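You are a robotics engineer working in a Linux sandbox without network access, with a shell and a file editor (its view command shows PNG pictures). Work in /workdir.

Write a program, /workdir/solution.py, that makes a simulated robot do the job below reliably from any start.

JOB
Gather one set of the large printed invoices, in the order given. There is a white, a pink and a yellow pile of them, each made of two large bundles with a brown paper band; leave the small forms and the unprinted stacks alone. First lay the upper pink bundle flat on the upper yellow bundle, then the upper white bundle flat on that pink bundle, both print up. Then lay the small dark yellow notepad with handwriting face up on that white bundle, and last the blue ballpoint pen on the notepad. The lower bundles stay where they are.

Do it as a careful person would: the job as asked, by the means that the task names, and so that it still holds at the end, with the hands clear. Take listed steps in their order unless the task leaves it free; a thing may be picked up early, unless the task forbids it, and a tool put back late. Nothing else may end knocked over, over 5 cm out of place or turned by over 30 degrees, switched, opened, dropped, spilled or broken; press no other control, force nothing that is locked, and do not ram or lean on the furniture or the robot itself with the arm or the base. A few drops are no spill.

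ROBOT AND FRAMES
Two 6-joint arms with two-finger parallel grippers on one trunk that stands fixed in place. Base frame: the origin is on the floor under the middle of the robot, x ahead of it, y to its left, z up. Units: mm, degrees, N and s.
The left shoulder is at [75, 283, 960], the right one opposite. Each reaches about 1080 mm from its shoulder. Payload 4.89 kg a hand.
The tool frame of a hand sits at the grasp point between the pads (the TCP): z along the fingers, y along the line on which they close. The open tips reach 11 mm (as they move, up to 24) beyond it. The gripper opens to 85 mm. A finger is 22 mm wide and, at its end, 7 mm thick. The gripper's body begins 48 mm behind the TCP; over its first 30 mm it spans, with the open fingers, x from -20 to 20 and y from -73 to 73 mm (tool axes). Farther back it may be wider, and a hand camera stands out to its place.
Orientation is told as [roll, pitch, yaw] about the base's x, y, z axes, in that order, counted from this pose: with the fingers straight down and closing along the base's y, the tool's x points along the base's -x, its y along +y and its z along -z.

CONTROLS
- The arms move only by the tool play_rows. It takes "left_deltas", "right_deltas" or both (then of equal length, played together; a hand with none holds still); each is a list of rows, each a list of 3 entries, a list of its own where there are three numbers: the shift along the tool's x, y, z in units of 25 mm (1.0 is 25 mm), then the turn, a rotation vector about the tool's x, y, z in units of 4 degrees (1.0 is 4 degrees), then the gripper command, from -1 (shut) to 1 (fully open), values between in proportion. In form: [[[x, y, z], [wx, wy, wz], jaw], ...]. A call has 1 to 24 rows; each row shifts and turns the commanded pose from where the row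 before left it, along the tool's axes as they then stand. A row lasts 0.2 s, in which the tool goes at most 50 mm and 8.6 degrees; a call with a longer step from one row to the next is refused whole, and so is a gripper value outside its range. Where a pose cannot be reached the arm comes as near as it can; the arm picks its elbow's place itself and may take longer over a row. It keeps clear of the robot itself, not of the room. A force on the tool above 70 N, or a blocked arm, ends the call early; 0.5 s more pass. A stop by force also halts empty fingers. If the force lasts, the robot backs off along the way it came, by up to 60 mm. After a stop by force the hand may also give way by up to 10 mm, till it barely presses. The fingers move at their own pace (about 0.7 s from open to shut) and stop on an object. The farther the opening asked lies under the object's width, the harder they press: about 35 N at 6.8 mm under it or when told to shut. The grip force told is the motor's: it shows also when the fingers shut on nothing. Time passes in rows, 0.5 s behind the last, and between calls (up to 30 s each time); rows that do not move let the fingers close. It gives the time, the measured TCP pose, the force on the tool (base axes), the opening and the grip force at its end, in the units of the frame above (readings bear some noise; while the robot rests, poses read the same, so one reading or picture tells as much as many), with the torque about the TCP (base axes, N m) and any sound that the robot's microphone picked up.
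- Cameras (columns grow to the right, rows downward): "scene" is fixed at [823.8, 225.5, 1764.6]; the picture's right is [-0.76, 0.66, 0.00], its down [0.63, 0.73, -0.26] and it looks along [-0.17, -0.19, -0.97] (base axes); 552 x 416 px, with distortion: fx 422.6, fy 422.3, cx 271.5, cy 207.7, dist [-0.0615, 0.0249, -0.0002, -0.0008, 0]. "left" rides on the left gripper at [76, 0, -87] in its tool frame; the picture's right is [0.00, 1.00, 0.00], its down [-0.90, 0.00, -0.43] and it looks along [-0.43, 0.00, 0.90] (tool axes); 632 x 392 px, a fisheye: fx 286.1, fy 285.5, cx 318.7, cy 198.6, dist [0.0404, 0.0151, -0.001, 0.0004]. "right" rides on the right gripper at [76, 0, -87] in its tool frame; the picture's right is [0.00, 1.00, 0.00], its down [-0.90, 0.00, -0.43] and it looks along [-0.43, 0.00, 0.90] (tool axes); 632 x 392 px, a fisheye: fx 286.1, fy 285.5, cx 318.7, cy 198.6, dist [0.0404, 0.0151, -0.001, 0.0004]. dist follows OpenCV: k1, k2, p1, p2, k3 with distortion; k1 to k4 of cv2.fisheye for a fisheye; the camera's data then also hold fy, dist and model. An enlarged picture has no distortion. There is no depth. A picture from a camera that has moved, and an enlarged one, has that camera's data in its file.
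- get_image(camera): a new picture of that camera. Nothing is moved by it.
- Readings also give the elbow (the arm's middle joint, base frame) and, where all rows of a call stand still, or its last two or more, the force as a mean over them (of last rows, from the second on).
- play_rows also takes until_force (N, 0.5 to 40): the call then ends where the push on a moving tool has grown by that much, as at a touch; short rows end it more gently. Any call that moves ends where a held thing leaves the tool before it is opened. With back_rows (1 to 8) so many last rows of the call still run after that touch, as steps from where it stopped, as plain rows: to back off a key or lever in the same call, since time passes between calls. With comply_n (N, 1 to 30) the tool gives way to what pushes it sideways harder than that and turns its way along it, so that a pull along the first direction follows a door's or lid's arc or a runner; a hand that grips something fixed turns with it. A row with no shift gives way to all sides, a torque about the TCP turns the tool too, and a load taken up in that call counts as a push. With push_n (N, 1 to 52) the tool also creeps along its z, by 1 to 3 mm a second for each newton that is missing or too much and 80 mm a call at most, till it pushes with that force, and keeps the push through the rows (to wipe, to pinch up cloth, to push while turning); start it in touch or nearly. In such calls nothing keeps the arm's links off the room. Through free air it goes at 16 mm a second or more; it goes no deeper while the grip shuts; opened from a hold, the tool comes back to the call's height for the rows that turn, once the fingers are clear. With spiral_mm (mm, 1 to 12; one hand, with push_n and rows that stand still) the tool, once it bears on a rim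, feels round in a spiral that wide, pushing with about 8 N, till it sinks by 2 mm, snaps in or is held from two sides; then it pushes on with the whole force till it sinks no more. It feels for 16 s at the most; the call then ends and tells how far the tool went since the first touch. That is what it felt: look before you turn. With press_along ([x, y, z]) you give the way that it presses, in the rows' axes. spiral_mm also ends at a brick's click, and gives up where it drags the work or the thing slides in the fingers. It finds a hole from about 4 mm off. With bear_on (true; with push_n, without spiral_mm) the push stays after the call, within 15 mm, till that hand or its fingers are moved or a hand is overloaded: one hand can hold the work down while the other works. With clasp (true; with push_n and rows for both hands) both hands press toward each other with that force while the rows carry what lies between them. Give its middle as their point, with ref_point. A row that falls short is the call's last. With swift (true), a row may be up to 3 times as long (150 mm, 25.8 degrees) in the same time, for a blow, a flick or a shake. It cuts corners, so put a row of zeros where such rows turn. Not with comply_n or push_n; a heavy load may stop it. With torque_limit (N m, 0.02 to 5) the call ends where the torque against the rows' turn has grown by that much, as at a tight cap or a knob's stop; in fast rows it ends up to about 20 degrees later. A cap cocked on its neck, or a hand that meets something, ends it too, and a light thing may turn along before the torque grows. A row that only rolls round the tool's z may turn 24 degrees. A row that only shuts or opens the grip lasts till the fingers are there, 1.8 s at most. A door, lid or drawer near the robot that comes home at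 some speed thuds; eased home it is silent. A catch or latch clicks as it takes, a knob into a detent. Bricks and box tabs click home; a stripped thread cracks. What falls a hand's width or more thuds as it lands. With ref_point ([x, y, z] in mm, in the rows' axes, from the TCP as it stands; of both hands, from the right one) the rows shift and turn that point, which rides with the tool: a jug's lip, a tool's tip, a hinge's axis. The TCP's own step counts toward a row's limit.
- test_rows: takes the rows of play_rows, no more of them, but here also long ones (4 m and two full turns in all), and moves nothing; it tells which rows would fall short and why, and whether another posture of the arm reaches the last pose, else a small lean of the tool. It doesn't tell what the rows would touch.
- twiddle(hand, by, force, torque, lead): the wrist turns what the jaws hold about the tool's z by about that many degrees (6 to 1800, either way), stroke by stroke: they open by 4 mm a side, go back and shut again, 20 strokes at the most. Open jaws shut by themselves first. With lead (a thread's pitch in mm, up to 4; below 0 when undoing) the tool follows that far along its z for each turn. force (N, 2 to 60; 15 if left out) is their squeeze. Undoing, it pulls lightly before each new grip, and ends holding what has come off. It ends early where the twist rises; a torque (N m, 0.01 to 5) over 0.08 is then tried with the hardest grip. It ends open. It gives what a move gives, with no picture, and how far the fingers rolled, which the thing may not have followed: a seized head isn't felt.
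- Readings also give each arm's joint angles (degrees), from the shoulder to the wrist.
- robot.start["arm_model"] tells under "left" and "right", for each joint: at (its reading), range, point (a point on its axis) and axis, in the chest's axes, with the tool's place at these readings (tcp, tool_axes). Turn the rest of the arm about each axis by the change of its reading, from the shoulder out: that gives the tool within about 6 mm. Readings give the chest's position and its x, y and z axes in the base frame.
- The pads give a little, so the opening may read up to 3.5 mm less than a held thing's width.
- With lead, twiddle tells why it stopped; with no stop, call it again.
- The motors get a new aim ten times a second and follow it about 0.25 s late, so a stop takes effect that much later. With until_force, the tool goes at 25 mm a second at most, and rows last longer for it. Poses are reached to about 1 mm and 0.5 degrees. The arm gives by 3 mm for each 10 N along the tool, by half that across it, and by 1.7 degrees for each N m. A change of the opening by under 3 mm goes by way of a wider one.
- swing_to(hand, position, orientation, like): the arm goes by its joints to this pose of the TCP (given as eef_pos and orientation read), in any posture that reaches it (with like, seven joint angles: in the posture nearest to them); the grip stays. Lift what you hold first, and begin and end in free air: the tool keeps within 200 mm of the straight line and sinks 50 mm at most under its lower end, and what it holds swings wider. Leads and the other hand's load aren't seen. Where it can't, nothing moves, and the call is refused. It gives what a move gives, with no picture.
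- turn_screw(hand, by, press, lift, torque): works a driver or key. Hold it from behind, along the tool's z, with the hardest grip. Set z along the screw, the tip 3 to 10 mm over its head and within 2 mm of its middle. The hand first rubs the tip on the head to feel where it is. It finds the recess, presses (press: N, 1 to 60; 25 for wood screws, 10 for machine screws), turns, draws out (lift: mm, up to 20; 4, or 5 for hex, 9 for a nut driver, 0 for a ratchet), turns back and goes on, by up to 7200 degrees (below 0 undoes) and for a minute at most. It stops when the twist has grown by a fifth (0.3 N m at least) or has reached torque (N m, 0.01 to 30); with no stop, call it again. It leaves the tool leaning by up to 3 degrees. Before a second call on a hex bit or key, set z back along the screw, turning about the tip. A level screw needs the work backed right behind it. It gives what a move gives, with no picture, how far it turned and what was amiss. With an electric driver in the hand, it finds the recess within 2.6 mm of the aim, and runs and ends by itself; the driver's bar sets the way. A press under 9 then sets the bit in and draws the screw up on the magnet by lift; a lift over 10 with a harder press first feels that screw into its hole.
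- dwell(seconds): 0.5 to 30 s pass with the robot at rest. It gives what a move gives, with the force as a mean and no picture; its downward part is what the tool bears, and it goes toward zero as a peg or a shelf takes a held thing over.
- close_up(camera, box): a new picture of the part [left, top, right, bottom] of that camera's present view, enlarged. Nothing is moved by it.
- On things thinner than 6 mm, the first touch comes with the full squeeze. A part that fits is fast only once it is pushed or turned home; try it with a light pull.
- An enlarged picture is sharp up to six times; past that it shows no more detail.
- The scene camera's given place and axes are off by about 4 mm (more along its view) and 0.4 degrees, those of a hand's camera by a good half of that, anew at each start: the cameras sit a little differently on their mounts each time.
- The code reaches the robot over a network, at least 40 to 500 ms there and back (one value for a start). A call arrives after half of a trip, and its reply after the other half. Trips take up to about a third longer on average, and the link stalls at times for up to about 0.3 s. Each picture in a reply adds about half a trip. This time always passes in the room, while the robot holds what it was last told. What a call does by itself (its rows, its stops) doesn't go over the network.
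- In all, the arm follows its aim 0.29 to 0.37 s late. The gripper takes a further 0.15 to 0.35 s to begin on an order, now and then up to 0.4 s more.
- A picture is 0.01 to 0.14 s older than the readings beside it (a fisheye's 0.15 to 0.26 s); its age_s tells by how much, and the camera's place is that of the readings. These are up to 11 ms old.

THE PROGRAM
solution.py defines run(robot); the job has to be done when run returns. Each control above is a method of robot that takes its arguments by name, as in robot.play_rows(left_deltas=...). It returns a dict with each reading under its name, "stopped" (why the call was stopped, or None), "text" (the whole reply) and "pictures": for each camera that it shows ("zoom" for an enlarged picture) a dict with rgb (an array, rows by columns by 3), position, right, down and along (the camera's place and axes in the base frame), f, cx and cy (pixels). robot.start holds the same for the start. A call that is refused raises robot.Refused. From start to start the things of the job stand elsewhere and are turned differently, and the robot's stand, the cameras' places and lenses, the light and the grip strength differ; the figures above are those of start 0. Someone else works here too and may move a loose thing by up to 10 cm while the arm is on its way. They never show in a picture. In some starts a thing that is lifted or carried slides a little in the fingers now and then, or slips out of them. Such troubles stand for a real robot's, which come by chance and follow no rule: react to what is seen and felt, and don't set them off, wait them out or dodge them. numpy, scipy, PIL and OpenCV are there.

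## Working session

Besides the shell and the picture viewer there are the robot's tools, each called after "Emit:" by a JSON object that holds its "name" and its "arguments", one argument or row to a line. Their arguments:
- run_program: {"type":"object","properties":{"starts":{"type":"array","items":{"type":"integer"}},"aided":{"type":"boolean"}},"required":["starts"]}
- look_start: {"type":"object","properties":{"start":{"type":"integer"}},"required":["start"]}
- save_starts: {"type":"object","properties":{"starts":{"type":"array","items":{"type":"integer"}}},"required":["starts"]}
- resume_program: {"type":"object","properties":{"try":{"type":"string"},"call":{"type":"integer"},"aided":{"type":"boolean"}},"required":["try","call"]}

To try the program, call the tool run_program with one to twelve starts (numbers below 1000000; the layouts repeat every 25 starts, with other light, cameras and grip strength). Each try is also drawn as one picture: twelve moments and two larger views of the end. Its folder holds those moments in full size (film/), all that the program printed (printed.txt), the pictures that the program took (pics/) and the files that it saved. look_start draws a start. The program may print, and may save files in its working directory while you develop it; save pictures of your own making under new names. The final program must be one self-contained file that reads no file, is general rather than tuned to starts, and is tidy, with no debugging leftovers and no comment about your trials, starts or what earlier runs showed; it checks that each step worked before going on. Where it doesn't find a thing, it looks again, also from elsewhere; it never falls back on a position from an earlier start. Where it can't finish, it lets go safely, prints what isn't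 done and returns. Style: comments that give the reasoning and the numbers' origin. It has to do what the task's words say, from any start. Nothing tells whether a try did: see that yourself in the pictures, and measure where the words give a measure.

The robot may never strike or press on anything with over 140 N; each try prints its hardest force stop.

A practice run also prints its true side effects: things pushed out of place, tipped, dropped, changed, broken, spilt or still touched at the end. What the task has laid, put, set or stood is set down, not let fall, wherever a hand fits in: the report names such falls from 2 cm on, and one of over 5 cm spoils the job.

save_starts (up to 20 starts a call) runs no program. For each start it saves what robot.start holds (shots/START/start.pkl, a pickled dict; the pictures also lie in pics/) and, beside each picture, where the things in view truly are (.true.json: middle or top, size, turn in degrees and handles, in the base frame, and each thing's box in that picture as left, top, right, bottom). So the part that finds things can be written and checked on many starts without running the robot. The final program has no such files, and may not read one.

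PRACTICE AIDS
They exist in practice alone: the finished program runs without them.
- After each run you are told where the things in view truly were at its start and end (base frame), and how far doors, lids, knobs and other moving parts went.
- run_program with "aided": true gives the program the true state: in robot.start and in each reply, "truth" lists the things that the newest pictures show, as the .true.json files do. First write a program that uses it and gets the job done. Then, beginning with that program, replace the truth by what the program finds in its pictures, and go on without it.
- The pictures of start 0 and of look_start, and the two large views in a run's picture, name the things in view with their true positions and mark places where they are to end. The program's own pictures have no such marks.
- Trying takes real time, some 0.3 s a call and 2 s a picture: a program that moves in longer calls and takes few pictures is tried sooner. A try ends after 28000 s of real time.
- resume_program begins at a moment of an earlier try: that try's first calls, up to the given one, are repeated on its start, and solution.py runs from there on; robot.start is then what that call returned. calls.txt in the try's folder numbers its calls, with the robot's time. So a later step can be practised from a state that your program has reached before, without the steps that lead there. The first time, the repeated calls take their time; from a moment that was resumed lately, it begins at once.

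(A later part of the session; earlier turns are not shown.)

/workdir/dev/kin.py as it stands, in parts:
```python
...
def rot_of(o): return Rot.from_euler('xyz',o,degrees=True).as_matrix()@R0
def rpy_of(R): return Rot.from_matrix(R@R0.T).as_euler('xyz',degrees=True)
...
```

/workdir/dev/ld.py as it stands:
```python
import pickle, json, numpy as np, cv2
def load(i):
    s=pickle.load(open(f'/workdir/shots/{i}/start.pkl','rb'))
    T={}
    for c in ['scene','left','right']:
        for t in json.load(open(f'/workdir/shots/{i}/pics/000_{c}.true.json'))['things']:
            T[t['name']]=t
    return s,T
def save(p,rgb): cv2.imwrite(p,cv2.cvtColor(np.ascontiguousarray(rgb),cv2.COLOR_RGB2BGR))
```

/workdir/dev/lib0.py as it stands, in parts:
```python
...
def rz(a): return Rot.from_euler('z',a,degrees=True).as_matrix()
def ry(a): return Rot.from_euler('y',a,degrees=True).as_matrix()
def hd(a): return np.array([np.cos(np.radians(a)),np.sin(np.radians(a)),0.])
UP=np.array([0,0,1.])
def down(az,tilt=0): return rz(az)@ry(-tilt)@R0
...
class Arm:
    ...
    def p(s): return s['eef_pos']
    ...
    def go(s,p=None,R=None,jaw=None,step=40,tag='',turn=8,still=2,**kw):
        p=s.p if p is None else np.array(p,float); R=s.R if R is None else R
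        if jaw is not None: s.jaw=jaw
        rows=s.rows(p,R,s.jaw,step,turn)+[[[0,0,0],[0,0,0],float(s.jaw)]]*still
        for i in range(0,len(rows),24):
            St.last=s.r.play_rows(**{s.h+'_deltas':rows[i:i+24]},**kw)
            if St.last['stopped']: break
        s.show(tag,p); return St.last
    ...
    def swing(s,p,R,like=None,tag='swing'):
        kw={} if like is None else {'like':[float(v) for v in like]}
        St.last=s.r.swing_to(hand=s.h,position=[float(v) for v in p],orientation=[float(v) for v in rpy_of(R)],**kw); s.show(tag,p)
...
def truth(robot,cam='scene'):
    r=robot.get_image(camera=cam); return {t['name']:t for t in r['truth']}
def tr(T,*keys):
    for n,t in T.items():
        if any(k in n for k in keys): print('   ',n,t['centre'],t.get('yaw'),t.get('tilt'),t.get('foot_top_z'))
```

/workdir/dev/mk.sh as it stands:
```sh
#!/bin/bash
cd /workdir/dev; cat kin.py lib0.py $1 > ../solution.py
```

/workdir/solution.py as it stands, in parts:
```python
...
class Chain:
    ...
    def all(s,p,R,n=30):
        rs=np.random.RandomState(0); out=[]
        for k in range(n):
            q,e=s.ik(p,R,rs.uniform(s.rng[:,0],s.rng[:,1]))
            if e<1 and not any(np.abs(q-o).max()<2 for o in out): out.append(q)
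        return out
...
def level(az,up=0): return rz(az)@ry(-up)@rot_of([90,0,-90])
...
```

Emit:
{"name": "run_program", "arguments": {
  "starts": [2],
  "aided": true
}}

```text
start 2: the program ran to its end; ended at 77 s after 44 calls; force stops 0; side effects: yellow wad was pushed out of place; picture: runs/005_start2/film.png
truly, at the start (base frame, mm): banded pink invoice bundle 01257 middle [646.0, -37.0, 777.0], turned -89.0 degrees; banded yellow invoice bundle 01257 middle [638.0, -313.0, 777.0], turned -96.0 degrees; banded white invoice bundle 01257 middle [652.0, 191.0, 778.0], turned -90.0 degrees; yellow notepad middle [875.0, 1.0, 842.0], turned -90.0 degrees; blue ballpoint pen middle [879.0, 136.0, 766.0], turned 1.0 degrees; banded yellow invoice bundle 01401 middle [639.0, -312.0, 766.0], turned -96.0 degrees; banded white invoice bundle 01401 middle [650.0, 190.0, 766.0], turned -90.0 degrees; banded pink invoice bundle 01401 middle [647.0, -36.0, 766.0], turned -89.0 degrees; gathered invoice stack middle [655.0, -568.0, 784.0], turned -96.0 degrees; face-down pink sheet 01248 middle [662.0, -574.0, 793.0], its own corners [[513.0, -668.0, 793.0], [533.0, -453.0, 793.0], [811.0, -480.0, 793.0], [790.0, -695.0, 793.0]], 100% lying open; gathered invoice stack middle [648.0, -562.0, 768.0], turned -97.0 degrees; face-down yellow sheet 01249 middle [666.0, -597.0, 794.0], its own corners [[506.0, -671.0, 794.0], [554.0, -461.0, 793.0], [826.0, -523.0, 793.0], [777.0, -734.0, 792.0]], 100% lying open; face-down pink sheet 01249 middle [653.0, -603.0, 794.0], its own corners [[493.0, -677.0, 794.0], [541.0, -467.0, 794.0], [813.0, -529.0, 794.0], [764.0, -740.0, 792.0]], 100% lying open; grey card box lid middle [948.0, -144.0,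 809.0], turned -91.0 degrees; grey card box middle [948.0, -144.0, 786.0], turned -91.0 degrees; face-down white sheet 01249 middle [668.0, -630.0, 793.0], its own corners [[513.0, -715.0, 793.0], [547.0, -502.0, 793.0], [823.0, -545.0, 793.0], [789.0, -759.0, 791.0]], 100% lying open
truly, at the end (base frame, mm): banded pink invoice bundle 01257 middle [602.0, -92.0, 777.0], turned -95.0 degrees; banded yellow invoice bundle 01257 middle [660.0, -381.0, 777.0], turned -97.0 degrees; banded white invoice bundle 01257 middle [652.0, 191.0, 778.0], turned -90.0 degrees; yellow notepad middle [875.0, 1.0, 842.0], turned -90.0 degrees; blue ballpoint pen middle [879.0, 136.0, 766.0], turned 1.0 degrees; banded yellow invoice bundle 01401 middle [639.0, -313.0, 766.0], turned -95.0 degrees; face-down pink sheet 01249 middle [654.0, -633.0, 794.0], its own corners [[492.0, -702.0, 794.0], [546.0, -493.0, 794.0], [816.0, -563.0, 794.0], [762.0, -772.0, 792.0]], 100% lying open; banded pink invoice bundle 01401 middle [648.0, -36.0, 766.0], turned -89.0 degrees; face-down yellow sheet 01249 middle [667.0, -627.0, 794.0], its own corners [[505.0, -697.0, 794.0], [559.0, -488.0, 793.0], [829.0, -558.0, 793.0], [775.0, -767.0, 792.0]], 100% lying open; face-down white sheet 01249 middle [668.0, -660.0, 793.0], its own corners [[511.0, -741.0, 793.0], [551.0, -528.0, 793.0], [825.0, -579.0, 793.0], [786.0, -792.0, 791.0]], 100% lying open; face-down pink sheet 01248 middle [664.0, -605.0, 793.0], its own corners [[512.0, -695.0, 793.0], [538.0, -480.0, 793.0], [815.0, -514.0, 793.0], [789.0, -729.0, 793.0]], 100% lying open; gathered invoice stack middle [656.0, -600.0, 784.0], turned -97.0 degrees; face-down white sheet 01250 middle [669.0, -698.0, 794.0], its own corners [[506.0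, -765.0, 793.0], [564.0, -557.0, 794.0], [833.0, -631.0, 793.0], [775.0, -839.0, 790.0]], 100% lying open; face-down yellow sheet 01250 middle [670.0, -699.0, 794.0], its own corners [[506.0, -766.0, 793.0], [564.0, -558.0, 795.0], [833.0, -632.0, 794.0], [775.0, -840.0, 790.0]], 100% lying open; topmost face-down pink sheet 01250 middle [670.0, -700.0, 794.0], its own corners [[507.0, -767.0, 793.0], [565.0, -559.0, 795.0], [834.0, -633.0, 794.0], [776.0, -841.0, 791.0]], 100% lying open; blank white slip stack middle [621.0, -775.0, 776.0], turned -97.0 degrees
0, 777.0] -89.0 0 [772.0, 783.0]
lift r 38.6 aim [ 457.8 -143.5  846.6] at [ 457.8 -143.3  846. ] [ 90.2   0.1 -53. ] F [0.3 0.1 0. ] M [-0.01, 0.02, -0.03] w 0.0 23.6 
    banded pink invoice bundle 01257 [582.0, -37.0, 777.0] -89.0 0 [772.0, 783.0]
carry r 41.0 aim [ 451.2 -373.4  846. ] at [ 454.9 -249.4  845.6] [ 90.   -0.1 -56.2] F [ 0.2 -0.4  0.3] M [0.01, 0.01, -0.02] w 0.0 23.9 
    banded pink invoice bundle 01257 [582.0, -37.0, 777.0] -89.0 0 [772.0, 783.0]
down r 44.6 aim [ 451.2 -373.4  788.5] at [ 456.1 -253.3  844.6] [ 90.   -0.2 -56.8] F [ 0.2  0.4 -0.3] M [0.01, 0.04, 0.01] w 0.0 23.7 
    banded pink invoice bundle 01257 [582.0, -37.0, 777.0] -89.0 0 [772.0, 783.0]
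open r 47.1 aim [ 456.1 -253.3  844.6] at [ 456.1 -253.3  844.6] [ 90.   -0.2 -56.8] F [-0.9 -0.2  0.5] M [0.01, 0.04, -0.01] w 33.9 0.0 
back r 48.0 aim [ 391.1 -290.8  844.6] at [ 456.1 -253.3  844.6] [ 90.   -0.2 -56.8] F [0.3 0.  0.1] M [-0.03, 0.02, 0.01] w 33.9 0.0 
up r 49.9 aim [ 456.1 -253.3  994.6] at [ 456.8 -253.5  995.7] [ 90.   -0.2 -56.8] F [ 0.4 -0.3 -0.6] M [0.01, -0.03, 0.0] w 33.9 0.1 
    banded pink invoice bundle 01257 [582.0, -37.0, 777.0] -89.0 0 [772.0, 783.0]
    banded yellow invoice bundle 01257 [638.0, -313.0, 777.0] -96.0 0 [772.0, 783.0]
    banded yellow invoice bundle 01401 [639.0, -312.0, 766.0] -96.0 0 [760.0, 772.0]
    banded pink invoice bundle 01401 [647.0, -36.0, 766.0] -89.0 0 [760.0, 772.0]
 l 58.1 aim [580.  -34.6 885.6] at [576.7 -31.5 888.2] [  0.1 -15.3 -50.1] F [ 0.1 -0.3 -0.4] M [0.0, 0.0, -0.01] w 85.2 0.0 
touch l 62.0 aim [580.  -34.6 797.6] at [581.  -34.2 796.1] [  0.  -14.7 -50.1] F [-0.3  0.2  0.2] M [0.02, -0.01, 0.01] w 85.2 0.5 stopped in row 9 (left hand): the force on the tool changed by as much
press l 63.4 aim [581.  -34.2 796.1] at [581.1 -34.2 796. ] [  0.  -14.8 -50.1] F [-2.   1.6 10.9] M [0.04, 0.12, 0.0] w 85.7 0.1 
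drag l 75.2 aim [ 637.1 -310.2  796. ] at [ 635.8 -309.9  795.5] [  0.6 -14.5 -49.8] F [-0.9  6.3  9.7] M [0.27, -0.13, 0.15] w 86.3 1.9 
 l 76.7 aim [ 635.8 -309.9  875.5] at [ 633.6 -308.7  871.3] [ -0.1 -14.6 -50.2] F [-0.1  0.1 -0.5] M [0.02, -0.04, -0.05] w 85.4 0.0 
    banded pink invoice bundle 01257 [602.0, -92.0, 777.0] -95.0 0 [772.0, 783.0]
    banded yellow invoice bundle 01257 [660.0, -381.0, 777.0] -97.0 0 [772.0, 783.0]
    banded yellow invoice bundle 01401 [639.0, -313.0, 766.0] -95.0 0 [760.0, 772.0]
    banded pink invoice bundle 01401 [648.0, -36.0, 766.0] -89.0 0 [760.0, 772.0]
```

```bash
cd /workdir/runs/005_start2; head -16 printed.txt | cut -c1-220
```

```text
swing r 4.9 aim [ 520 -380  950] at [ 520.5 -380.4  949.8] [ 90.1   0.1 -51.8] F [ 0.9  0.  -0.2] M [0.02, -0.02, 0.02] w 34.1 0.0 
[-49.5   6.6   0.  141.5  60.1  -2.3 -87.9]
touch l 11.3 aim [646. -37. 787.] at [645.9 -36.4 793.7] [ -0.2   0.  -30.1] F [0.2 0.2 0.7] M [0.0, -0.02, 0.03] w 85.2 0.1 stopped in row 7 (left hand): the force on the tool changed by as much
press l 12.8 aim [645.9 -36.4 793.7] at [646.1 -36.6 793.5] [  0.    0.  -30.1] F [-2.3  2.3 10.3] M [0.07, 0.01, 0.06] w 85.6 0.2 
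drag l 16.2 aim [576.1 -36.6 793.5] at [579.9 -37.3 793.7] [  0.   -0.2 -30.1] F [5.3 0.6 9.8] M [0.12, -0.01, -0.04] w 85.6 0.2 
 l 17.7 aim [579.9 -37.3 873.7] at [574.8 -36.1 870.4] [ -0.2   0.  -30.2] F [ 1.2 -0.6 -0.4] M [-0.01, 0.02, 0.02] w 85.2 0.0 
    banded pink invoice bundle 01257 [580.0, -38.0, 777.0] -89.0 0 [772.0, 783.0]
    banded pink invoice bundle 01401 [647.0, -36.0, 766.0] -89.0 0 [760.0, 772.0]
 r 23.9 aim [ 412.  -164.6  897.5] at [ 429.  -198.6  906.6] [ 90.3   0.1 -53. ] F [ 0.4 -0.1 -0.1] M [0.01, 0.0, -0.01] w 34.1 0.1 
pre r 24.7 aim [ 412.  -164.6  777.5] at [ 429.2 -198.7  906.5] [ 90.2   0.1 -52.9] F [ 0.  -0.1 -0.4] M [0.01, 0.01, -0.02] w 34.1 0.1 
in r 30.1 aim [ 471.9 -119.5  777.5] at [ 458.7 -144.   814.5] [ 89.9  -0.3 -52.9] F [-0.1 -0.1  0.1] M [0.0, 0.0, 0.05] w 34.1 0.2 stopped in row 13 (right hand): the force on the tool changed by as mu
shut r 32.5 aim [ 458.7 -144.   814.5] at [ 458.5 -144.   814.6] [ 89.9  -0.3 -52.9] F [ 0.2 -0.2  0.1] M [-0.02, 0.01, -0.01] w 0.0 24.2 
lift r 34.0 aim [ 458.5 -144.   822.6] at [ 458.3 -143.1  823.1] [ 90.2   0.1 -52.9] F [-0.2  0.3  0.2] M [0.01, -0.01, -0.02] w 0.0 24.2 
    banded pink invoice bundle 01257 [582.0, -37.0, 777.0] -89.0 0 [772.0, 783.0]
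lift r 35.5 aim [ 458.3 -143.1  831.1] at [ 458.4 -142.9  830.8] [ 89.9   0.4 -52.9] F [-0.5 -0.4 -1. ] M [-0.03, 0.02, -0.04] w 0.0 23.8 
    banded pink invoice bundle 01257 [582.0, -37.0, 777.0] -89.0 0 [772.0, 783.0]
```

```bash
cd /workdir/dev; cat >> lib0.py <<'E'
def lev(A,az,up=0): return rz(az)@ry(-up)@(rot_of([90,0,-90]) if A.h=='right' else rot_of([-90,0,90]))
def drag(A,c,top,shift,az,tilt,N=10,turn=0):
    R=down(az,tilt); z=R[:,2]
    tip=np.array([c[0],c[1],top])
    A.go(tip-12*z+UP*80,R,jaw=1)
    A.go(tip-12*z+UP*14,R)
    A.go(tip-12*z-UP*8,R,step=3,until_force=3,tag='touch')
    p0=A.p
    A.go(p0+shift,rz(turn)@A.R,step=6,turn=1,push_n=N,tag='drag',press_along=list(map(float,R.T@-UP)))
    A.go(A.p+UP*80)
def need(A,p):
    if np.linalg.norm(A.p-p)>8: raise RuntimeError('short')
E
cat > e3.py <<'E'
def carry(robot,A,name,Y,zt,rel,deep):
    T=truth(robot); tr(T,name)
    t=T[name]; c=np.array(t['centre']); c[2]=777.5; yaw=t['yaw']+90
    g=c-hd(yaw)*(139.5-deep); az=yaw+rel
    pre=g-hd(az)*75
    A.go(pre+UP*120,lev(A,az,-20),jaw=.2); A.go(pre,tag='pre'); need(A,pre)
    A.go(g-hd(az)*8,step=10,until_force=8,tag='in'); A.go(g,lev(A,az),step=4,turn=3,tag='level'); need(A,g); robot.get_image(camera=A.h)
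    A.go(jaw=-1,still=7,tag='shut')
    R=lev(A,az)
    for k in range(4):
        A.go(A.p+UP*(8 if zt<790 else 11),R,step=4,tag='lift'); tr(truth(robot),name)
    robot.get_image(camera=A.h)
    ya=-6; az=ya+rel; R=lev(A,az); g2=Y-hd(ya)*(139.5+30); g2[2]=A.p[2]
    A.go(g2,R,step=15,turn=2,tag='carry'); tr(truth(robot),name); need(A,g2)
    g2[2]=zt+5.5
    A.go(g2,R,step=3,tag='down'); tr(truth(robot),name)
    A.go(jaw=.2,still=5,tag='open')
    A.go(g2-hd(az)*8,lev(A,az,-20),step=4,turn=3)
    A.go(A.p-hd(az)*75,step=10,tag='back')
    A.go(A.p+UP*150); T=truth(robot); tr(T,name)
    return np.array(T[name]['centre'])
def run(robot):
    A=Arm(robot,'left'); D=Arm(robot,'right')
    T={t['name']:t for t in robot.start['truth']}
    Y=np.array(T['banded yellow invoice bundle 01257']['centre'])
    A.go([520,400,1050],jaw=.2)
    A.swing([540,400,950],lev(A,0),like=[0,30,0,130,70,-90,-90])
    print(A['joint angles'])
    for col,zt,rel in (('pink',783,-15),('white',795,0)):
        name='banded %s invoice bundle 01257'%col
        P=np.array(T[name]['centre'])
        D.go([600,0,950],down(30))
        drag(D,P,783,np.array([-72,0,0]),30,0)
        D.go([600,-300,1050]); D.go([350,-750,1100],down(-40))
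        c=carry(robot,A,name,Y,zt,rel,32)
        A.go([540,400,950],lev(A,0))
        D.go([600,-400,1000],down(0))
        drag(D,c,zt+11,(Y-c)*[1,1,0],0,0)
        tr(truth(robot),'bundle')
E
./mk.sh e3.py
```

```text
(no output)
```

Emit:
{"name": "run_program", "arguments": {
  "starts": [2],
  "aided": true
}}

```text
start 2: the program crashed; ended at 110 s after 56 calls; force stops 0; side effects: yellow wad was pushed out of place; picture: runs/006_start2/film.png
truly, at the start (base frame, mm): banded pink invoice bundle 01257 middle [646.0, -37.0, 777.0], turned -89.0 degrees; banded yellow invoice bundle 01257 middle [638.0, -313.0, 777.0], turned -96.0 degrees; banded white invoice bundle 01257 middle [652.0, 191.0, 778.0], turned -90.0 degrees; yellow notepad middle [875.0, 1.0, 842.0], turned -90.0 degrees; blue ballpoint pen middle [879.0, 136.0, 766.0], turned 1.0 degrees; banded yellow invoice bundle 01401 middle [639.0, -312.0, 766.0], turned -96.0 degrees; banded white invoice bundle 01401 middle [650.0, 190.0, 766.0], turned -90.0 degrees; banded pink invoice bundle 01401 middle [647.0, -36.0, 766.0], turned -89.0 degrees; gathered invoice stack middle [655.0, -568.0, 784.0], turned -96.0 degrees; face-down pink sheet 01248 middle [662.0, -574.0, 793.0], its own corners [[513.0, -668.0, 793.0], [533.0, -453.0, 793.0], [811.0, -480.0, 793.0], [790.0, -695.0, 793.0]], 100% lying open; gathered invoice stack middle [648.0, -562.0, 768.0], turned -97.0 degrees; face-down yellow sheet 01249 middle [666.0, -597.0, 794.0], its own corners [[506.0, -671.0, 794.0], [554.0, -461.0, 793.0], [826.0, -523.0, 793.0], [777.0, -734.0, 792.0]], 100% lying open; face-down pink sheet 01249 middle [653.0, -603.0, 794.0], its own corners [[493.0, -677.0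, 794.0], [541.0, -467.0, 794.0], [813.0, -529.0, 794.0], [764.0, -740.0, 792.0]], 100% lying open; grey card box lid middle [948.0, -144.0, 809.0], turned -91.0 degrees; grey card box middle [948.0, -144.0, 786.0], turned -91.0 degrees; face-down white sheet 01249 middle [668.0, -630.0, 793.0], its own corners [[513.0, -715.0, 793.0], [547.0, -502.0, 793.0], [823.0, -545.0, 793.0], [789.0, -759.0, 791.0]], 100% lying open
truly, at the end (base frame, mm): banded pink invoice bundle 01257 middle [544.0, -2.0, 785.0], turned -139.0 degrees; banded yellow invoice bundle 01257 middle [690.0, -316.0, 777.0], turned -96.0 degrees; banded white invoice bundle 01257 middle [652.0, 191.0, 778.0], turned -90.0 degrees; yellow notepad middle [875.0, 1.0, 842.0], turned -90.0 degrees; blue ballpoint pen middle [879.0, 136.0, 766.0], turned 1.0 degrees; banded white invoice bundle 01401 middle [650.0, 190.0, 766.0], turned -90.0 degrees; banded pink invoice bundle 01401 middle [647.0, -36.0, 766.0], turned -89.0 degrees; small clear cup middle [872.0, 212.0, 778.0], turned -90.0 degrees; black rag middle [560.0, -878.0, 772.0], its own corners [[490.0, -925.0, 763.0], [631.0, -921.0, 764.0], [622.0, -830.0, 761.0], [487.0, -839.0, 757.0]], 66% lying open; blank white slip stack middle [622.0, -759.0, 776.0], turned -98.0 degrees; red rag middle [528.0, -983.0, 770.0], its own corners [[514.0, -912.0, 762.0], [519.0, -1054.0, 762.0], [548.0, -1049.0, 765.0], [546.0, -917.0, 766.0]], 68% lying open
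 [544.0, -2.0, 785.0] -139.0 3 [770.0, 799.0]
    banded yellow invoice bundle 01257 [690.0, -316.0, 777.0] -96.0 0 [772.0, 783.0]
    banded white invoice bundle 01257 [652.0, 191.0, 778.0] -90.0 0 [772.0, 784.0]
    banded yellow invoice bundle 01401 [639.0, -312.0, 766.0] -96.0 0 [760.0, 772.0]
    banded pink invoice bundle 01401 [647.0, -36.0, 766.0] -89.0 0 [760.0, 772.0]
    banded white invoice bundle 01401 [650.0, 190.0, 766.0] -90.0 0 [760.0, 772.0]
 r 83.9 aim [652. 191. 875.] at [651.4 188.  879.5] [ 0.1  0.  30.1] F [ 0.2 -0.1 -0.4] M [0.02, 0.02, -0.01] w 85.4 0.0 
 r 85.3 aim [652. 191. 809.] at [655.3 193.9 808.3] [-0.2 -0.1 30.1] F [ 0.3 -0.3  1.2] M [0.0, 0.02, 0.0] w 85.4 0.0 
touch r 87.2 aim [652. 191. 787.] at [650.5 189.4 794.4] [-0.1  0.  30.1] F [-1.2  0.1  2. ] M [0.03, 0.05, 0.03] w 85.4 0.1 stopped in row 7 (right hand): the force on the tool changed by as muc
drag r 90.7 aim [578.5 189.4 794.4] at [580.7 190.4 793.8] [-0.5 -0.2 30.3] F [5.2 1.5 9.4] M [-0.22, -0.07, 0.15] w 86.2 1.7 
 r 96.0 aim [ 600. -300. 1050.] at [ 596.5 -298.7 1048.1] [-0.1  0.1 30.1] F [-0.5  0.3 -0.1] M [0.03, 0.06, 0.02] w 85.2 0.1 
    banded white invoice bundle 01257 [652.0, 191.0, 778.0] -90.0 0 [772.0, 784.0]
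pre l 103.8 aim [469.5 191.  777.5] at [470.5 190.8 778.7] [-70.1   0.1  90.2] F [ 0.2 -0.3 -0.1] M [0.02, -0.02, 0.0] w 50.8 0.1 
in l 105.7 aim [536.5 191.  777.5] at [490.  191.4 776.5] [-69.6   0.1  90.1] F [-0.1 -1.5  0.3] M [-0.02, 0.04, 0.0] w 50.8 0.1 stopped in row 4 (left hand): the force on the tool changed by as much
level l 109.5 aim [544.5 191.  777.5] at [525.4 191.8 778. ] [-87.9   0.   90.3] F [-48.4  -6.1  19.1] M [-0.14, 1.36, 0.42] w 67.8 9.1 
Traceback (most recent call last):
  File "solution.py", line 130, in run
    c=carry(robot,A,name,Y,zt,rel,32)
  File "solution.py", line 102, in carry
    A.go(g-hd(az)*8,step=10,until_force=8,tag='in'); A.go(g,lev(A,az),step=4,turn=3,tag='level'); need(A,g); robot.get_image(camera=A.h)
                                                                                                  ~~~~^^^^^
  File "solution.py", line 95, in need
    if np.linalg.norm(A.p-p)>8: raise RuntimeError('short')
                                ^^^^^^^^^^^^^^^^^^^^^^^^^^^
RuntimeError: short
```

```bash
cd /workdir/runs/006_start2; head -30 printed.txt | cut -c1-220; ls pics; python3 -c "
import cv2,numpy as np,glob
f=sorted(glob.glob('pics/*_left.png'))[1:3]
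cv2.imwrite('/workdir/dev/v.png',np.hstack([cv2.imread(x) for x in f]))"
```

```text
swing l 5.8 aim [540 400 950] at [540.1 399.7 950.1] [-89.9  -0.1  90.1] F [-1.3  0.7 -0.4] M [0.0, -0.03, -0.03] w 51.1 0.1 
[-29.2  -0.8   0.  149.5  58.5 -60.9 -90.2]
touch r 13.5 aim [646. -37. 787.] at [647.4 -37.3 793.5] [-0.1  0.2 30.1] F [-0.1 -0.1  0.7] M [0.05, 0.0, 0.0] w 85.5 0.3 stopped in row 8 (right hand): the force on the tool changed by as muc
drag r 17.0 aim [575.4 -37.3 793.5] at [577.7 -36.6 793.2] [-0.4 -0.1 30. ] F [4.8 0.7 9.9] M [-0.09, -0.02, 0.0] w 85.9 1.6 
 r 18.4 aim [577.7 -36.6 873.2] at [573.7 -36.6 866.1] [-0.2  0.2 30.1] F [0.6 0.5 0. ] M [-0.03, 0.01, -0.02] w 85.2 0.0 
    banded pink invoice bundle 01257 [582.0, -37.0, 777.0] -88.0 0 [772.0, 783.0]
pre l 30.1 aim [401.5 -23.9 777.5] at [400.7 -25.4 777.1] [-69.9  -0.1  77.1] F [ 1.1  1.2 -0.4] M [0.03, 0.0, 0.02] w 51.1 0.2 
in l 33.9 aim [466.8 -39.  777.5] at [464.6 -36.  779.1] [-69.9  -0.1  77.1] F [-0.3 -0.1  0.3] M [-0.03, 0.02, 0.02] w 51.1 0.0 
level l 36.3 aim [474.6 -40.8 777.5] at [475.8 -40.4 775.9] [-90.    0.1  76.9] F [-0.3 -0.6  0.4] M [0.01, 0.02, -0.01] w 51.1 0.0 
shut l 39.2 aim [475.8 -40.4 775.9] at [475.2 -40.8 777.3] [-90.2   0.2  76.9] F [-1.5  0.6  4.2] M [0.03, -0.05, 0.07] w 11.3 30.3 
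lift l 40.7 aim [475.2 -40.8 785.3] at [476.2 -40.2 782.7] [-89.4   0.3  76.8] F [ 0.  -0.2 -3.8] M [-0.04, 0.38, -0.04] w 10.7 29.9 
    banded pink invoice bundle 01257 [584.0, -37.0, 780.0] -88.0 1 [772.0, 789.0]
lift l 42.2 aim [476.2 -40.2 790.7] at [475.9 -40.4 792.2] [-90.2  -0.5  77.4] F [ 0.   0.4 -5. ] M [-0.03, 0.55, -0.03] w 10.7 30.1 
    banded pink invoice bundle 01257 [584.0, -36.0, 792.0] -88.0 1 [784.0, 799.0]
lift l 43.8 aim [475.9 -40.4 800.2] at [475.7 -41.1 798.7] [-90.4  -0.1  76.9] F [ 0.5  0.  -5.6] M [-0.02, 0.51, -0.02] w 10.7 29.9 
    banded pink invoice bundle 01257 [584.0, -38.0, 799.0] -88.0 0 [792.0, 805.0]
lift l 45.3 aim [475.7 -41.1 806.7] at [476.8 -40.1 808.2] [-90.    0.   76.9] F [-1.4 -0.1 -4.3] M [-0.03, 0.53, 0.02] w 10.7 30.1 
    banded pink invoice bundle 01257 [585.0, -37.0, 807.0] -88.0 1 [800.0, 814.0]
carry l 50.1 aim [ 469.4 -295.3  808.2] at [ 470.9 -295.   809.1] [-90.2   0.2  69.1] F [ 0.2 -0.5 -4.8] M [0.06, 0.56, -0.01] w 10.7 29.5 
    banded pink invoice bundle 01257 [579.0, -307.0, 808.0] -96.0 1 [801.0, 816.0]
down l 52.7 aim [ 469.4 -295.3  788.5] at [ 467.8 -297.2  789.5] [-90.4   0.   69.2] F [-0.8  0.6 -3.1] M [0.04, 0.18, 0.06] w 10.7 29.5 
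    banded pink invoice bundle 01257 [575.0, -308.0, 789.0] -96.0 0 [783.0, 795.0]
open l 55.2 aim [ 467.8 -297.2  789.5] at [ 467.9 -297.1  789.6] [-89.9   0.2  68.7] F [0.  0.1 0.5] M [0.02, 0.01, 0.0] w 50.8 0.0 
back l 58.9 aim [ 391.2 -265.   788.1] at [ 441.7 -285.2  786.6] [-69.9   0.   69.2] F [0.3 0.6 0.3] M [-0.01, -0.02, 0.0] w 50.8 0.0 
 l 59.8 aim [ 441.7 -285.2  936.6] at [ 441.6 -285.2  788.7] [-69.9   0.   69.2] F [-0.9  1.   0.5] M [0.0, 0.0, -0.02] w 50.8 0.0 
    banded pink invoice bundle 01257 [575.0, -309.0, 788.0] -96.0 0 [783.0, 794.0]
 r 68.0 aim [ 600. -400. 1000.] at [ 597.1 -402.   997.5] [-0.1  0.1 -0.2] F [-1.3  0.1 -0.6] M [0.03, -0.01, 0.01] w 85.2 0.3 
touch r 74.0 aim [ 575. -309.  798.] at [ 576.6 -305.9  800.4] [-0.2  0.  -0.2] F [-1.1 -0.2  1.5] M [0.01, 0.02, -0.01] w 85.2 0.0 
drag r 77.2 aim [ 639.6 -309.9  800.4] at [ 639.1 -309.4  793.7] [-0.1  0.  -0.2] F [-5.8  0.9 10. ] M [0.06, 0.05, 0.01] w 85.3 0.4 
 r 78.7 aim [ 639.1 -309.4  873.7] at [ 638.5 -308.7  869.6] [-0.2  0.  -0.2] F [-0.9  0.3  0.9] M [0.02, 0.0, 0.02] w 85.4 0.0 
000_left.json
000_left.png
000_right.json
000_right.png
000_scene.json
000_scene.png
015_scene.json
015_scene.png
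022_left.json
022_left.png
025_scene.json
025_scene.png
027_scene.json
027_scene.png
029_scene.json
029_scene.png
031_scene.json
031_scene.png
032_left.json
032_left.png
034_scene.json
034_scene.png
036_scene.json
036_scene.png
042_scene.json
042_scene.png
052_scene.json
052_scene.png
064_scene.json
064_scene.png
```

View /workdir/dev/v.png

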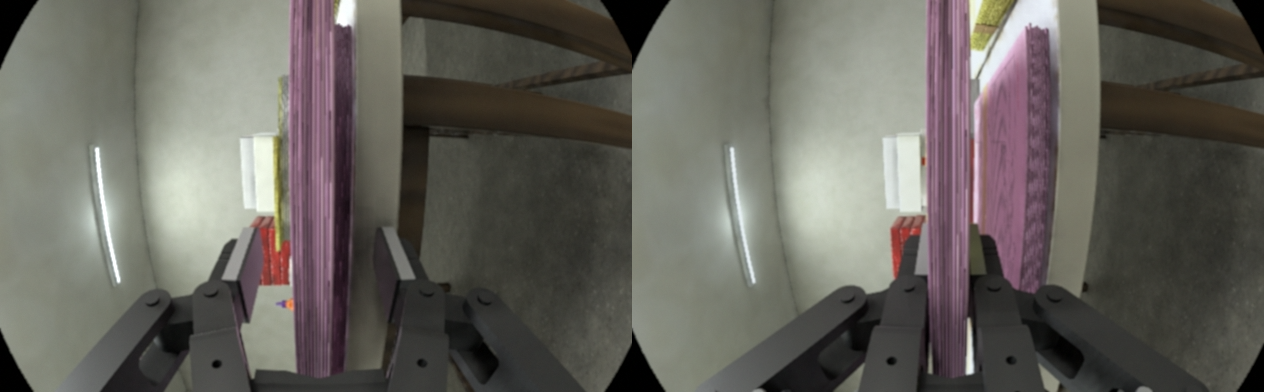

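```bash
cd /workdir
cd dev; cat > a_base.py <<'E'
"""Gather one set of invoices: pink on yellow, white on pink, notepad on white, pen on notepad.

A bundle (letter size) and the notepad are far wider than the gripper and lie flat, so they are
moved the way a person does it with one hand: two fingertips slide the top one until it juts out
over the edge of its pile, a level hand pinches the part that juts out, carries it low and sets
it down jutting out again (the lower finger needs that room), and the fingertips slide it home.
One arm, the guide, points down: it looks and slides. The other, the carrier, lies level.
All lengths are in mm, angles in degrees, forces in N, in the robot's base frame.
"""
from dataclasses import dataclass, replace

import cv2
import numpy as np
from scipy import ndimage
from scipy.optimize import least_squares
from scipy.spatial.transform import Rotation

UP = np.array([0.0, 0.0, 1.0])
TOOL_DOWN = np.diag([-1.0, 1.0, -1.0])      # tool axes at orientation [0, 0, 0]


class Trouble(Exception):
    """A step did not work out."""


# ---------------------------------------------------------------- geometry

def heading(angle):
    return np.array([np.cos(np.radians(angle)), np.sin(np.radians(angle)), 0.0])


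def bearing(vector):
    return float(np.degrees(np.arctan2(vector[1], vector[0])))


def wrap(angle, period=360.0):
    return (angle + period / 2) % period - period / 2


def turn(axis, angle):
    return Rotation.from_euler(axis, angle, degrees=True).as_matrix()


def flat(vector):
    return np.array([vector[0], vector[1], 0.0])


def norm(vector):
    return float(np.linalg.norm(vector))


def pointing_down(azimuth, tilt=0.0):
    """Tool axes with the fingers down, their tips swung toward the azimuth by the tilt."""
    return turn("z", azimuth) @ turn("y", -tilt) @ TOOL_DOWN


@dataclass
class Slab:
    """A flat rectangular thing: the middle of its top face, and the bearing of its depth axis,
    which is the axis that points away from the robot when the thing lies as wanted."""
    top: np.ndarray
    yaw: float
    depth: float
    width: float

    @property
    def axis(self):
        return heading(self.yaw)

    @property
    def side(self):
        return heading(self.yaw + 90)

    @property
    def front(self):
        """The middle of the edge that faces the robot."""
        return self.top - self.axis * self.depth / 2

    def at_height(self, z):
        return replace(self, top=flat(self.top) + UP * z)

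    def covers(self, points, margin=0.0):
        offset = np.asarray(points) - self.top
        return ((np.abs(offset @ self.axis) < self.depth / 2 + margin)
                & (np.abs(offset @ self.side) < self.width / 2 + margin))


# ---------------------------------------------------------------- arms

def tip_reach(opening):
    """How far the fingertips reach beyond the TCP: 11 mm wide open, 24 shut, on the arc of a
    57 mm link whose pivot lies 5 mm outside the shut pad's joint."""
    return float(np.sqrt(57.0 ** 2 - (opening / 2 - 5) ** 2) - 32.7)


class Arm:
    """One arm. Rows go on from the commanded pose, not the measured one, so that pose is kept."""

    def __init__(self, robot, readings, hand):
        self.robot, self.readings, self.hand = robot, readings, hand
        self.sign = 1.0 if hand == "left" else -1.0
        self.opening = 85.0
        self.is_level = False
        model = robot.start["arm_model"][hand]
        joints, axes = np.array(model["point"]), np.array(model["axis"])
        self.base = joints[0] + robot.start["chest position"]
        in_plane = lambda v: norm(v - axes[1] * (v @ axes[1]))
        self.span = in_plane(joints[3] - joints[1]) + in_plane(joints[4] - joints[3])
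        self.offset = abs((joints[5] - joints[0]) @ axes[1])
        self.wrist_link = norm(joints[6] - joints[5])
        self.hand_length = norm(model["tcp"] - joints[6]) + self.wrist_link
        self.adopt()

    def read(self, name):
        return np.array(self.readings[f"{self.hand}_{name}"], float)

    @property
    def position(self):
        return self.read("eef_pos")

    @property
    def axes(self):
        return Rotation.from_euler("xyz", self.read("orientation"), degrees=True).as_matrix() @ TOOL_DOWN

    def adopt(self):
        """Take the measured pose as the commanded one, as the robot does after a stop."""
        self.aim, self.aim_axes = self.position, self.axes

    def toward(self, point):
        """Bearing of the plane in which the arm stands when it works at the point."""
        line = flat(point - self.base)
        return bearing(line) + self.sign * np.degrees(np.arcsin(min(1.0, self.offset / norm(line))))

    def reaches(self, position, axes):
        """Whether the pose is in reach with the wrist in its downward posture and the elbow still
        bent by some 25 degrees (97.5 % of the span), short of which the arm tracks badly."""
        wrist = position - axes[:, 2] * self.hand_length
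        normal = heading(self.toward(wrist) + 90)
        link = np.cross(axes[:, 2], normal)
        inner = wrist - self.wrist_link * link / norm(link) - self.base
        return norm(inner - normal * (inner @ normal)) < 0.975 * self.span

    def _rows(self, poses):
        rows, position, axes = [], self.aim, self.aim_axes
        for new_position, new_axes in poses:
            shift = axes.T @ (new_position - position) / 25
            twist = Rotation.from_matrix(axes.T @ new_axes).as_rotvec(degrees=True) / 4
            rows.append([shift.tolist(), twist.tolist(), float(self.opening / 42.5 - 1)])
            position, axes = new_position, new_axes
        return rows

    def _line(self, position, axes, speed, eased):
        """Poses 0.2 s apart on a straight line; eased ones start and end slowly."""
        twist = Rotation.from_matrix(self.aim_axes.T @ axes).as_rotvec()
        seconds = max(norm(position - self.aim) / speed, np.degrees(norm(twist)) / min(40.0, speed / 3))
        count = max(1, int(np.ceil(seconds / 0.2)))
        steps = np.ones(count)
        if eased:
            steps = np.r_[0.3, 0.7, np.ones(max(count - 2, 0)), 0.7, 0.3]
        return [(self.aim + (position - self.aim) * part,
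                 self.aim_axes @ Rotation.from_rotvec(twist * part).as_matrix())
                for part in np.cumsum(steps) / steps.sum()]

    def _play(self, poses, **options):
        """Play poses, 24 to a call. Returns why the robot stopped early, or None."""
        for first in range(0, len(poses), 24):
            part = poses[first:first + 24]
            reply = self.robot.play_rows(**{f"{self.hand}_deltas": self._rows(part)}, **options)
            self.readings.update(reply)
            self.aim, self.aim_axes = part[-1]
            if reply["stopped"]:
                self.adopt()
                return reply["stopped"]
        return None

    def move(self, position=None, axes=None, opening=None, speed=220.0, exact=False):
        """Go straight to a pose through free air, and check that the hand got there."""
        position = self.aim if position is None else position
        axes = self.aim_axes if axes is None else axes
        if opening is not None:
            self.opening = opening
        stopped = self._play(self._line(position, axes, speed, True))
        if not stopped and (exact or norm(self.position - position) > 8):
            stopped = self.trim()
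        if stopped or norm(self.position - position) > 8:
            self.adopt()
            raise Trouble(f"the {self.hand} hand did not get to {np.round(position)} ({stopped or 'out of reach'})")

    def trim(self):
        """Let the arm settle, then take out what is left between its aim and its true pose."""
        position, axes = self.aim, self.aim_axes
        self.rest(2)
        if norm(self.position - position) > 15:
            return None
        self.adopt()
        return self._play(self._line(position, axes, 60.0, False) + [(position, axes)])

    def feel(self, position, force, axes=None, speed=20.0):
        """Go slowly toward a pose until the push grows by the force. Returns whether it touched."""
        axes = self.aim_axes if axes is None else axes
        return bool(self._play(self._line(position, axes, speed, False), until_force=force))

    def rest(self, rows=4):
        """Stand still. The force that comes with this is a mean, not a single reading."""
        self._play([(self.aim, self.aim_axes)] * rows)
        return self.read("force")

    def set_jaws(self, opening):
        """Open or shut on the spot: 0.75 s at most to begin, 0.7 s to travel."""
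        self.opening = opening
        self.rest(6)
        return float(self.read("grip_width"))

    def rub(self, position, axes, push):
        """Press down with the push and slide along a line; still rows first let the push build."""
        poses = self._line(position, axes, 35.0, True)
        while poses:
            part, poses = poses[:19], poses[19:]
            self._play([(self.aim, self.aim_axes)] * 3 + part + [part[-1]] * 2,
                       push_n=push, press_along=(self.aim_axes.T @ -UP).tolist())
        self.aim = flat(self.aim) + UP * self.position[2]

    def can_follow(self, poses):
        return "fall short" not in self.robot.test_rows(**{f"{self.hand}_deltas": self._rows(poses)})["text"]

    def swing(self, position, axes, like):
        """Change the arm's posture on the way to a pose."""
        orientation = Rotation.from_matrix(axes @ TOOL_DOWN.T).as_euler("xyz", degrees=True)
        try:
            self.readings.update(self.robot.swing_to(
                hand=self.hand, position=position.tolist(), orientation=orientation.tolist(), like=like))
        except self.robot.Refused as refusal:
            raise Trouble(f"the {self.hand} arm cannot change its posture: {refusal}")
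        self.adopt()

    def lying_level(self, azimuth, dip=0.0):
        """Tool axes with the jaws closing vertically and the camera toward the robot's middle."""
        return turn("z", azimuth) @ turn("y", dip - 90) @ turn("z", 90 * self.sign) @ TOOL_DOWN
E
python3 - <<'E'
exec(open('/workdir/dev/a_base.py').read())
import sys; sys.path.insert(0,'/workdir/dev')
from ld import *
import kin
s,T=load(0)
class R: start=s
for h in ('left','right'):
    A=Arm(R,dict(s),h); print(A.span,A.offset,A.wrist_link,A.hand_length,A.base, kin.rpy_of(A.lying_level(0)).round(), kin.rpy_of(A.lying_level(0,20)).round(), A.toward(A.position), s[h+'_joint angles'][0])
print([tip_reach(w) for w in (0,10,30,50,85)])
E
```

```text
817.103883146877 134.00653000000003 141.3554738947169 283.4554738947169 [ 60.1 419.9 960.1] [-90.   0.  90.] [-70.  -0.  90.] 6.354402590095799 -6.4
817.1137116263233 133.98117999999997 141.45066277681417 283.4506979880774 [  60.1 -420.1  960.1] [ 90.   0. -90.] [ 70.  -0. -90.] 17.312211622381277 17.3
[24.080278266313556, 24.299999999999997, 23.4159513863928, 20.676024580330072, 10.227264063762554]
```

```bash
cd /workdir/dev; python3 - <<'E'
s=open('a_base.py').read()
s=s.replace('''        self.wrist_link = norm(joints[6] - joints[5])
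        self.hand_length = norm(model["tcp"] - joints[6]) + self.wrist_link
''','''        self.wrist_link = abs((joints[6] - joints[5]) @ axes[5])
        self.hand_length = abs((model["tcp"] - joints[5]) @ axes[6])
''')
open('a_base.py','w').write(s)
E
cat > t_job.py <<'E'

import pickle
np.set_printoptions(precision=1,suppress=True,linewidth=200)
NAMES={'pink':'banded pink invoice bundle 01257','white':'banded white invoice bundle 01257','yellow':'banded yellow invoice bundle 01257','pad':'yellow notepad','pen':'blue ballpoint pen'}
class Job:
    def __init__(s,robot):
        s.robot=robot; s.rd=dict(robot.start); s.arms={h:Arm(robot,s.rd,h) for h in ('left','right')}
        s.T={}; s.take(robot.start); s.n=0
    def take(s,r):
        for t in r['truth']: s.T[t['name']]=t
    def log(s,*a): print('%.0f'%s.rd['clock'],*a)
    def slab(s,k):
        t=s.T[NAMES[k]]; top=np.array(t['centre'],float); top[2]+=t['size'][2]/2
        return Slab(top,wrap(t['yaw']+90,180),t['size'][1],t['size'][0])
    def shot(s,cam,tag):
        r=s.robot.get_image(camera=cam); s.take(r); s.n+=1
        pickle.dump((tag,r['pictures'][cam],{t['name']:t for t in r['truth']}),open('look%02d.pkl'%s.n,'wb'))
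    def state(s,k,tag):
        r=s.robot.get_image(camera='scene'); s.take(r); t=s.T[NAMES[k]]; s.log(tag,k,t['centre'],t['yaw'],t['tilt'])
    def travel(s,A,p,R,opening=None):
        z=max(960,min(A.aim[2],p[2]))
        if A.aim[2]<z-1 and norm(flat(p-A.aim))>30: A.move(flat(A.aim)+UP*z)
        if p[2]<z-1 and norm(flat(p-A.aim))>30: A.move(flat(p)+UP*z,R,opening)
        A.move(p,R,opening)
    def view(s,A,point,dist,tag,az=None):
        az=A.toward(point) if az is None else az
        for tilt in range(0,60,5):
            R=pointing_down(az,tilt)
            ray=turn('z',az)@turn('y',-tilt-10)@-UP
            p=point-ray*dist-R@[76,0,-87]
            if A.reaches(p,R): break
        s.travel(A,p,R,85.); A.rest(2); s.shot(A.hand,tag)
    def look(s,k,tag=''):
        s.view(s.G,s.slab(k).top,450 if k!='pad' else 330,k+tag); b=s.slab(k); s.log('look',k,b.top,b.yaw,s.T[NAMES[k]]['tilt']); return b
    def park(s,A):
        p=A.base+heading(0)*500-heading(90)*A.sign*60+UP*150
        s.travel(A,p,A.lying_level(0,45) if A.is_level else pointing_down(0))
    def slide(s,b,goal,push,spread,ahead=0):
        G=s.G; pt=b.top+b.axis*ahead; dy=wrap(goal.yaw-b.yaw,180); end=flat(goal.top)+UP*pt[2]+goal.axis*ahead
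        az=G.toward(pt)
        for tilt in range(0,50,5):
            R=pointing_down(az,tilt); off=-R[:,2]*tip_reach(spread)+UP*11*np.sin(np.radians(tilt))
            if all(G.reaches(q+off+UP*h,R) for q in (pt,end) for h in (0,960-pt[2])): break
        s.travel(G,pt+off+UP*14,R,spread)
        G.trim()
        if not G.feel(pt+off-UP*16,3.): raise Trouble('no touch')
        G.rest(2); z=(G.position-off)[2]
        G.aim=flat(pt+off)+UP*G.position[2]
        G.rub(flat(end)+flat(turn('z',dy)@off)+UP*G.aim[2],turn('z',dy)@R,push)
        s.log('slid tilt',tilt,'z',round(z,1),'F',G.read('force'))
        G.move(G.aim+UP*40,speed=100)
        return z
    def transfer(s,k,edge,jut,deep,dest,thick):
        C=s.C; pad=k=='pad'
        b=s.look(k)
        goal=replace(b,top=b.top-b.axis*((b.front-edge)@b.axis+jut))
        z=s.slide(b,goal,6 if pad else 12,50 if pad else 85,15 if pad else 0)
        b=s.look(k,'jut').at_height(z)
        s.park(s.G)
        g=b.front+b.axis*deep-UP*thick/2
        g2=dest.front-dest.axis*(24+7)+UP*thick/2
        far=C.sign*g[1]<100
        rel=-C.sign*(15 if far else 0)
        az=b.yaw+rel; az2=dest.yaw+rel
        dip=0 if pad else 20
        pre=g-heading(az)*(deep+24+18)
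        s.travel(C,pre,C.lying_level(az,dip),24. if pad else 50.); C.trim()
        s.state(k,'pre')
        t1=C.feel(g-heading(az)*8,6.); t2=C.feel(g,6.,C.lying_level(az),speed=25)
        s.log('in',t1,t2,C.position,g)
        if t1 or t2: raise Trouble('touched')
        C.trim(); f0=C.rest(4); m0=C.read('moment')
        w=C.set_jaws(0.)
        hz=max(g[2]+14,g2[2]+12) if not pad else g[2]+25
        C.move(flat(g)+UP*hz,speed=40,exact=True)
        f=C.rest(4); s.log('held w',w,C.read('grip_width'),'F',f-f0,'M',(C.read('moment')-m0).round(2).tolist()); s.state(k,'lifted')
        p0=C.aim
        for i in (1,2,3):
            C.move(p0+(flat(g2)+UP*hz-p0)*i/3,C.lying_level(az+(az2-az)*i/3),speed=100)
            f=C.rest(3); s.log('  w',C.read('grip_width'),'F',f-f0,'M',(C.read('moment')-m0).round(2).tolist(),C.position); s.state(k,'  way')
        C.move(g2+UP*5,speed=40,exact=True); C.move(g2,speed=20)
        f=C.rest(3); s.log('down F',f-f0,C.position,g2)
        C.set_jaws(30.)
        C.move(g2-heading(az2)*8,C.lying_level(az2,20),50.,speed=40)
        C.move(g2-heading(az2)*(deep+24+18),speed=60)
        s.park(C)
        b=s.look(k,'set')
        for i in range(3):
            if norm(flat(b.top-dest.top))<5 and abs(wrap(b.yaw-dest.yaw,180))<2.5: break
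            s.slide(b,dest,6 if pad else 12,50 if pad else 85,15 if pad else 0)
            b=s.look(k,'home')
        s.log([(n[7:12]+n[-2:],t['centre']) for n,t in s.T.items() if 'bundle' in n])
        return dest.at_height(b.top[2])
    def do(s):
        P,Y,W,N=[s.slab(k) for k in ('pink','yellow','white','pad')]
        left=W.top[1]+Y.top[1]<0
        s.C,s.G=(s.arms['left'],s.arms['right']) if left else (s.arms['right'],s.arms['left'])
        C=s.C; s.park(s.G); s.park(C); s.shot('scene','parked')
        C.swing(C.aim,C.lying_level(0,45),[0,10,0,110,90,-90,-90]); C.is_level=True
        s.log(C.hand,C.read('joint angles'))
        s.look('yellow')
        d=s.transfer('pink',P.front,78,34,Y,11.5)
        d=s.transfer('white',W.front,78,34,d,11.5)
        d=s.transfer('pad',N.front+N.axis*23,38,4,d,6)
        L=s.arms['left']
        s.park(s.G)
        if L.is_level:
            L.swing(L.aim,pointing_down(0),[0,10,0,90,100,90,0]); L.is_level=False
        t=s.T[NAMES['pen']]; c=np.array(t['centre'],float)
        s.view(L,c,330,'pen')
        t=s.T[NAMES['pen']]; c=np.array(t['centre'],float); s.log('pen',c,t['yaw'])
        s.view(L,c,220,'pen',L.toward(c)-45)
        s.view(L,c,220,'pen',L.toward(c)+45)
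        s.view(L,c,220,'pen')
        t=s.T[NAMES['pen']]; c=np.array(t['centre'],float); s.log('pen',c,t['yaw'])
        az=L.toward(c)+wrap(t['yaw']-L.toward(c),180)
        R=pointing_down(az,30); tip=c-heading(az)*42; tip[2]=761.5
        g=tip-R[:,2]*24+UP*5.5
        s.travel(L,g+UP*60,R,22.); L.trim(); s.shot('left','pen close')
        hit=L.feel(g,3.); s.log('pen down',hit,L.position,g)
        w=L.set_jaws(0.); L.move(g+UP*60,speed=60); s.log('w',w,L.read('grip_width')); s.state('pen','lifted'); s.shot('left','pen held')
        az2=L.toward(d.top); R2=pointing_down(az2,30); g2=d.top-heading(az2)*42-R2[:,2]*24+UP*7
        L.move(flat(g)+UP*900); L.move(flat(g2)+UP*900,R2,speed=150); L.move(g2+UP*10,exact=True); s.state('pen','above')
        hit=L.feel(g2-UP*6,2.5); s.log(hit,L.position,g2); L.move(L.aim+UP*1); L.set_jaws(30.); L.move(L.aim+UP*60,speed=60)
        s.view(L,d.top,300,'end'); s.state('pen','end')
def run(robot):
    j=Job(robot)
    try: j.do()
    except Trouble as e: print('TROUBLE',e)
E
cat a_base.py t_job.py > ../solution.py
```

```text
(no output)
```

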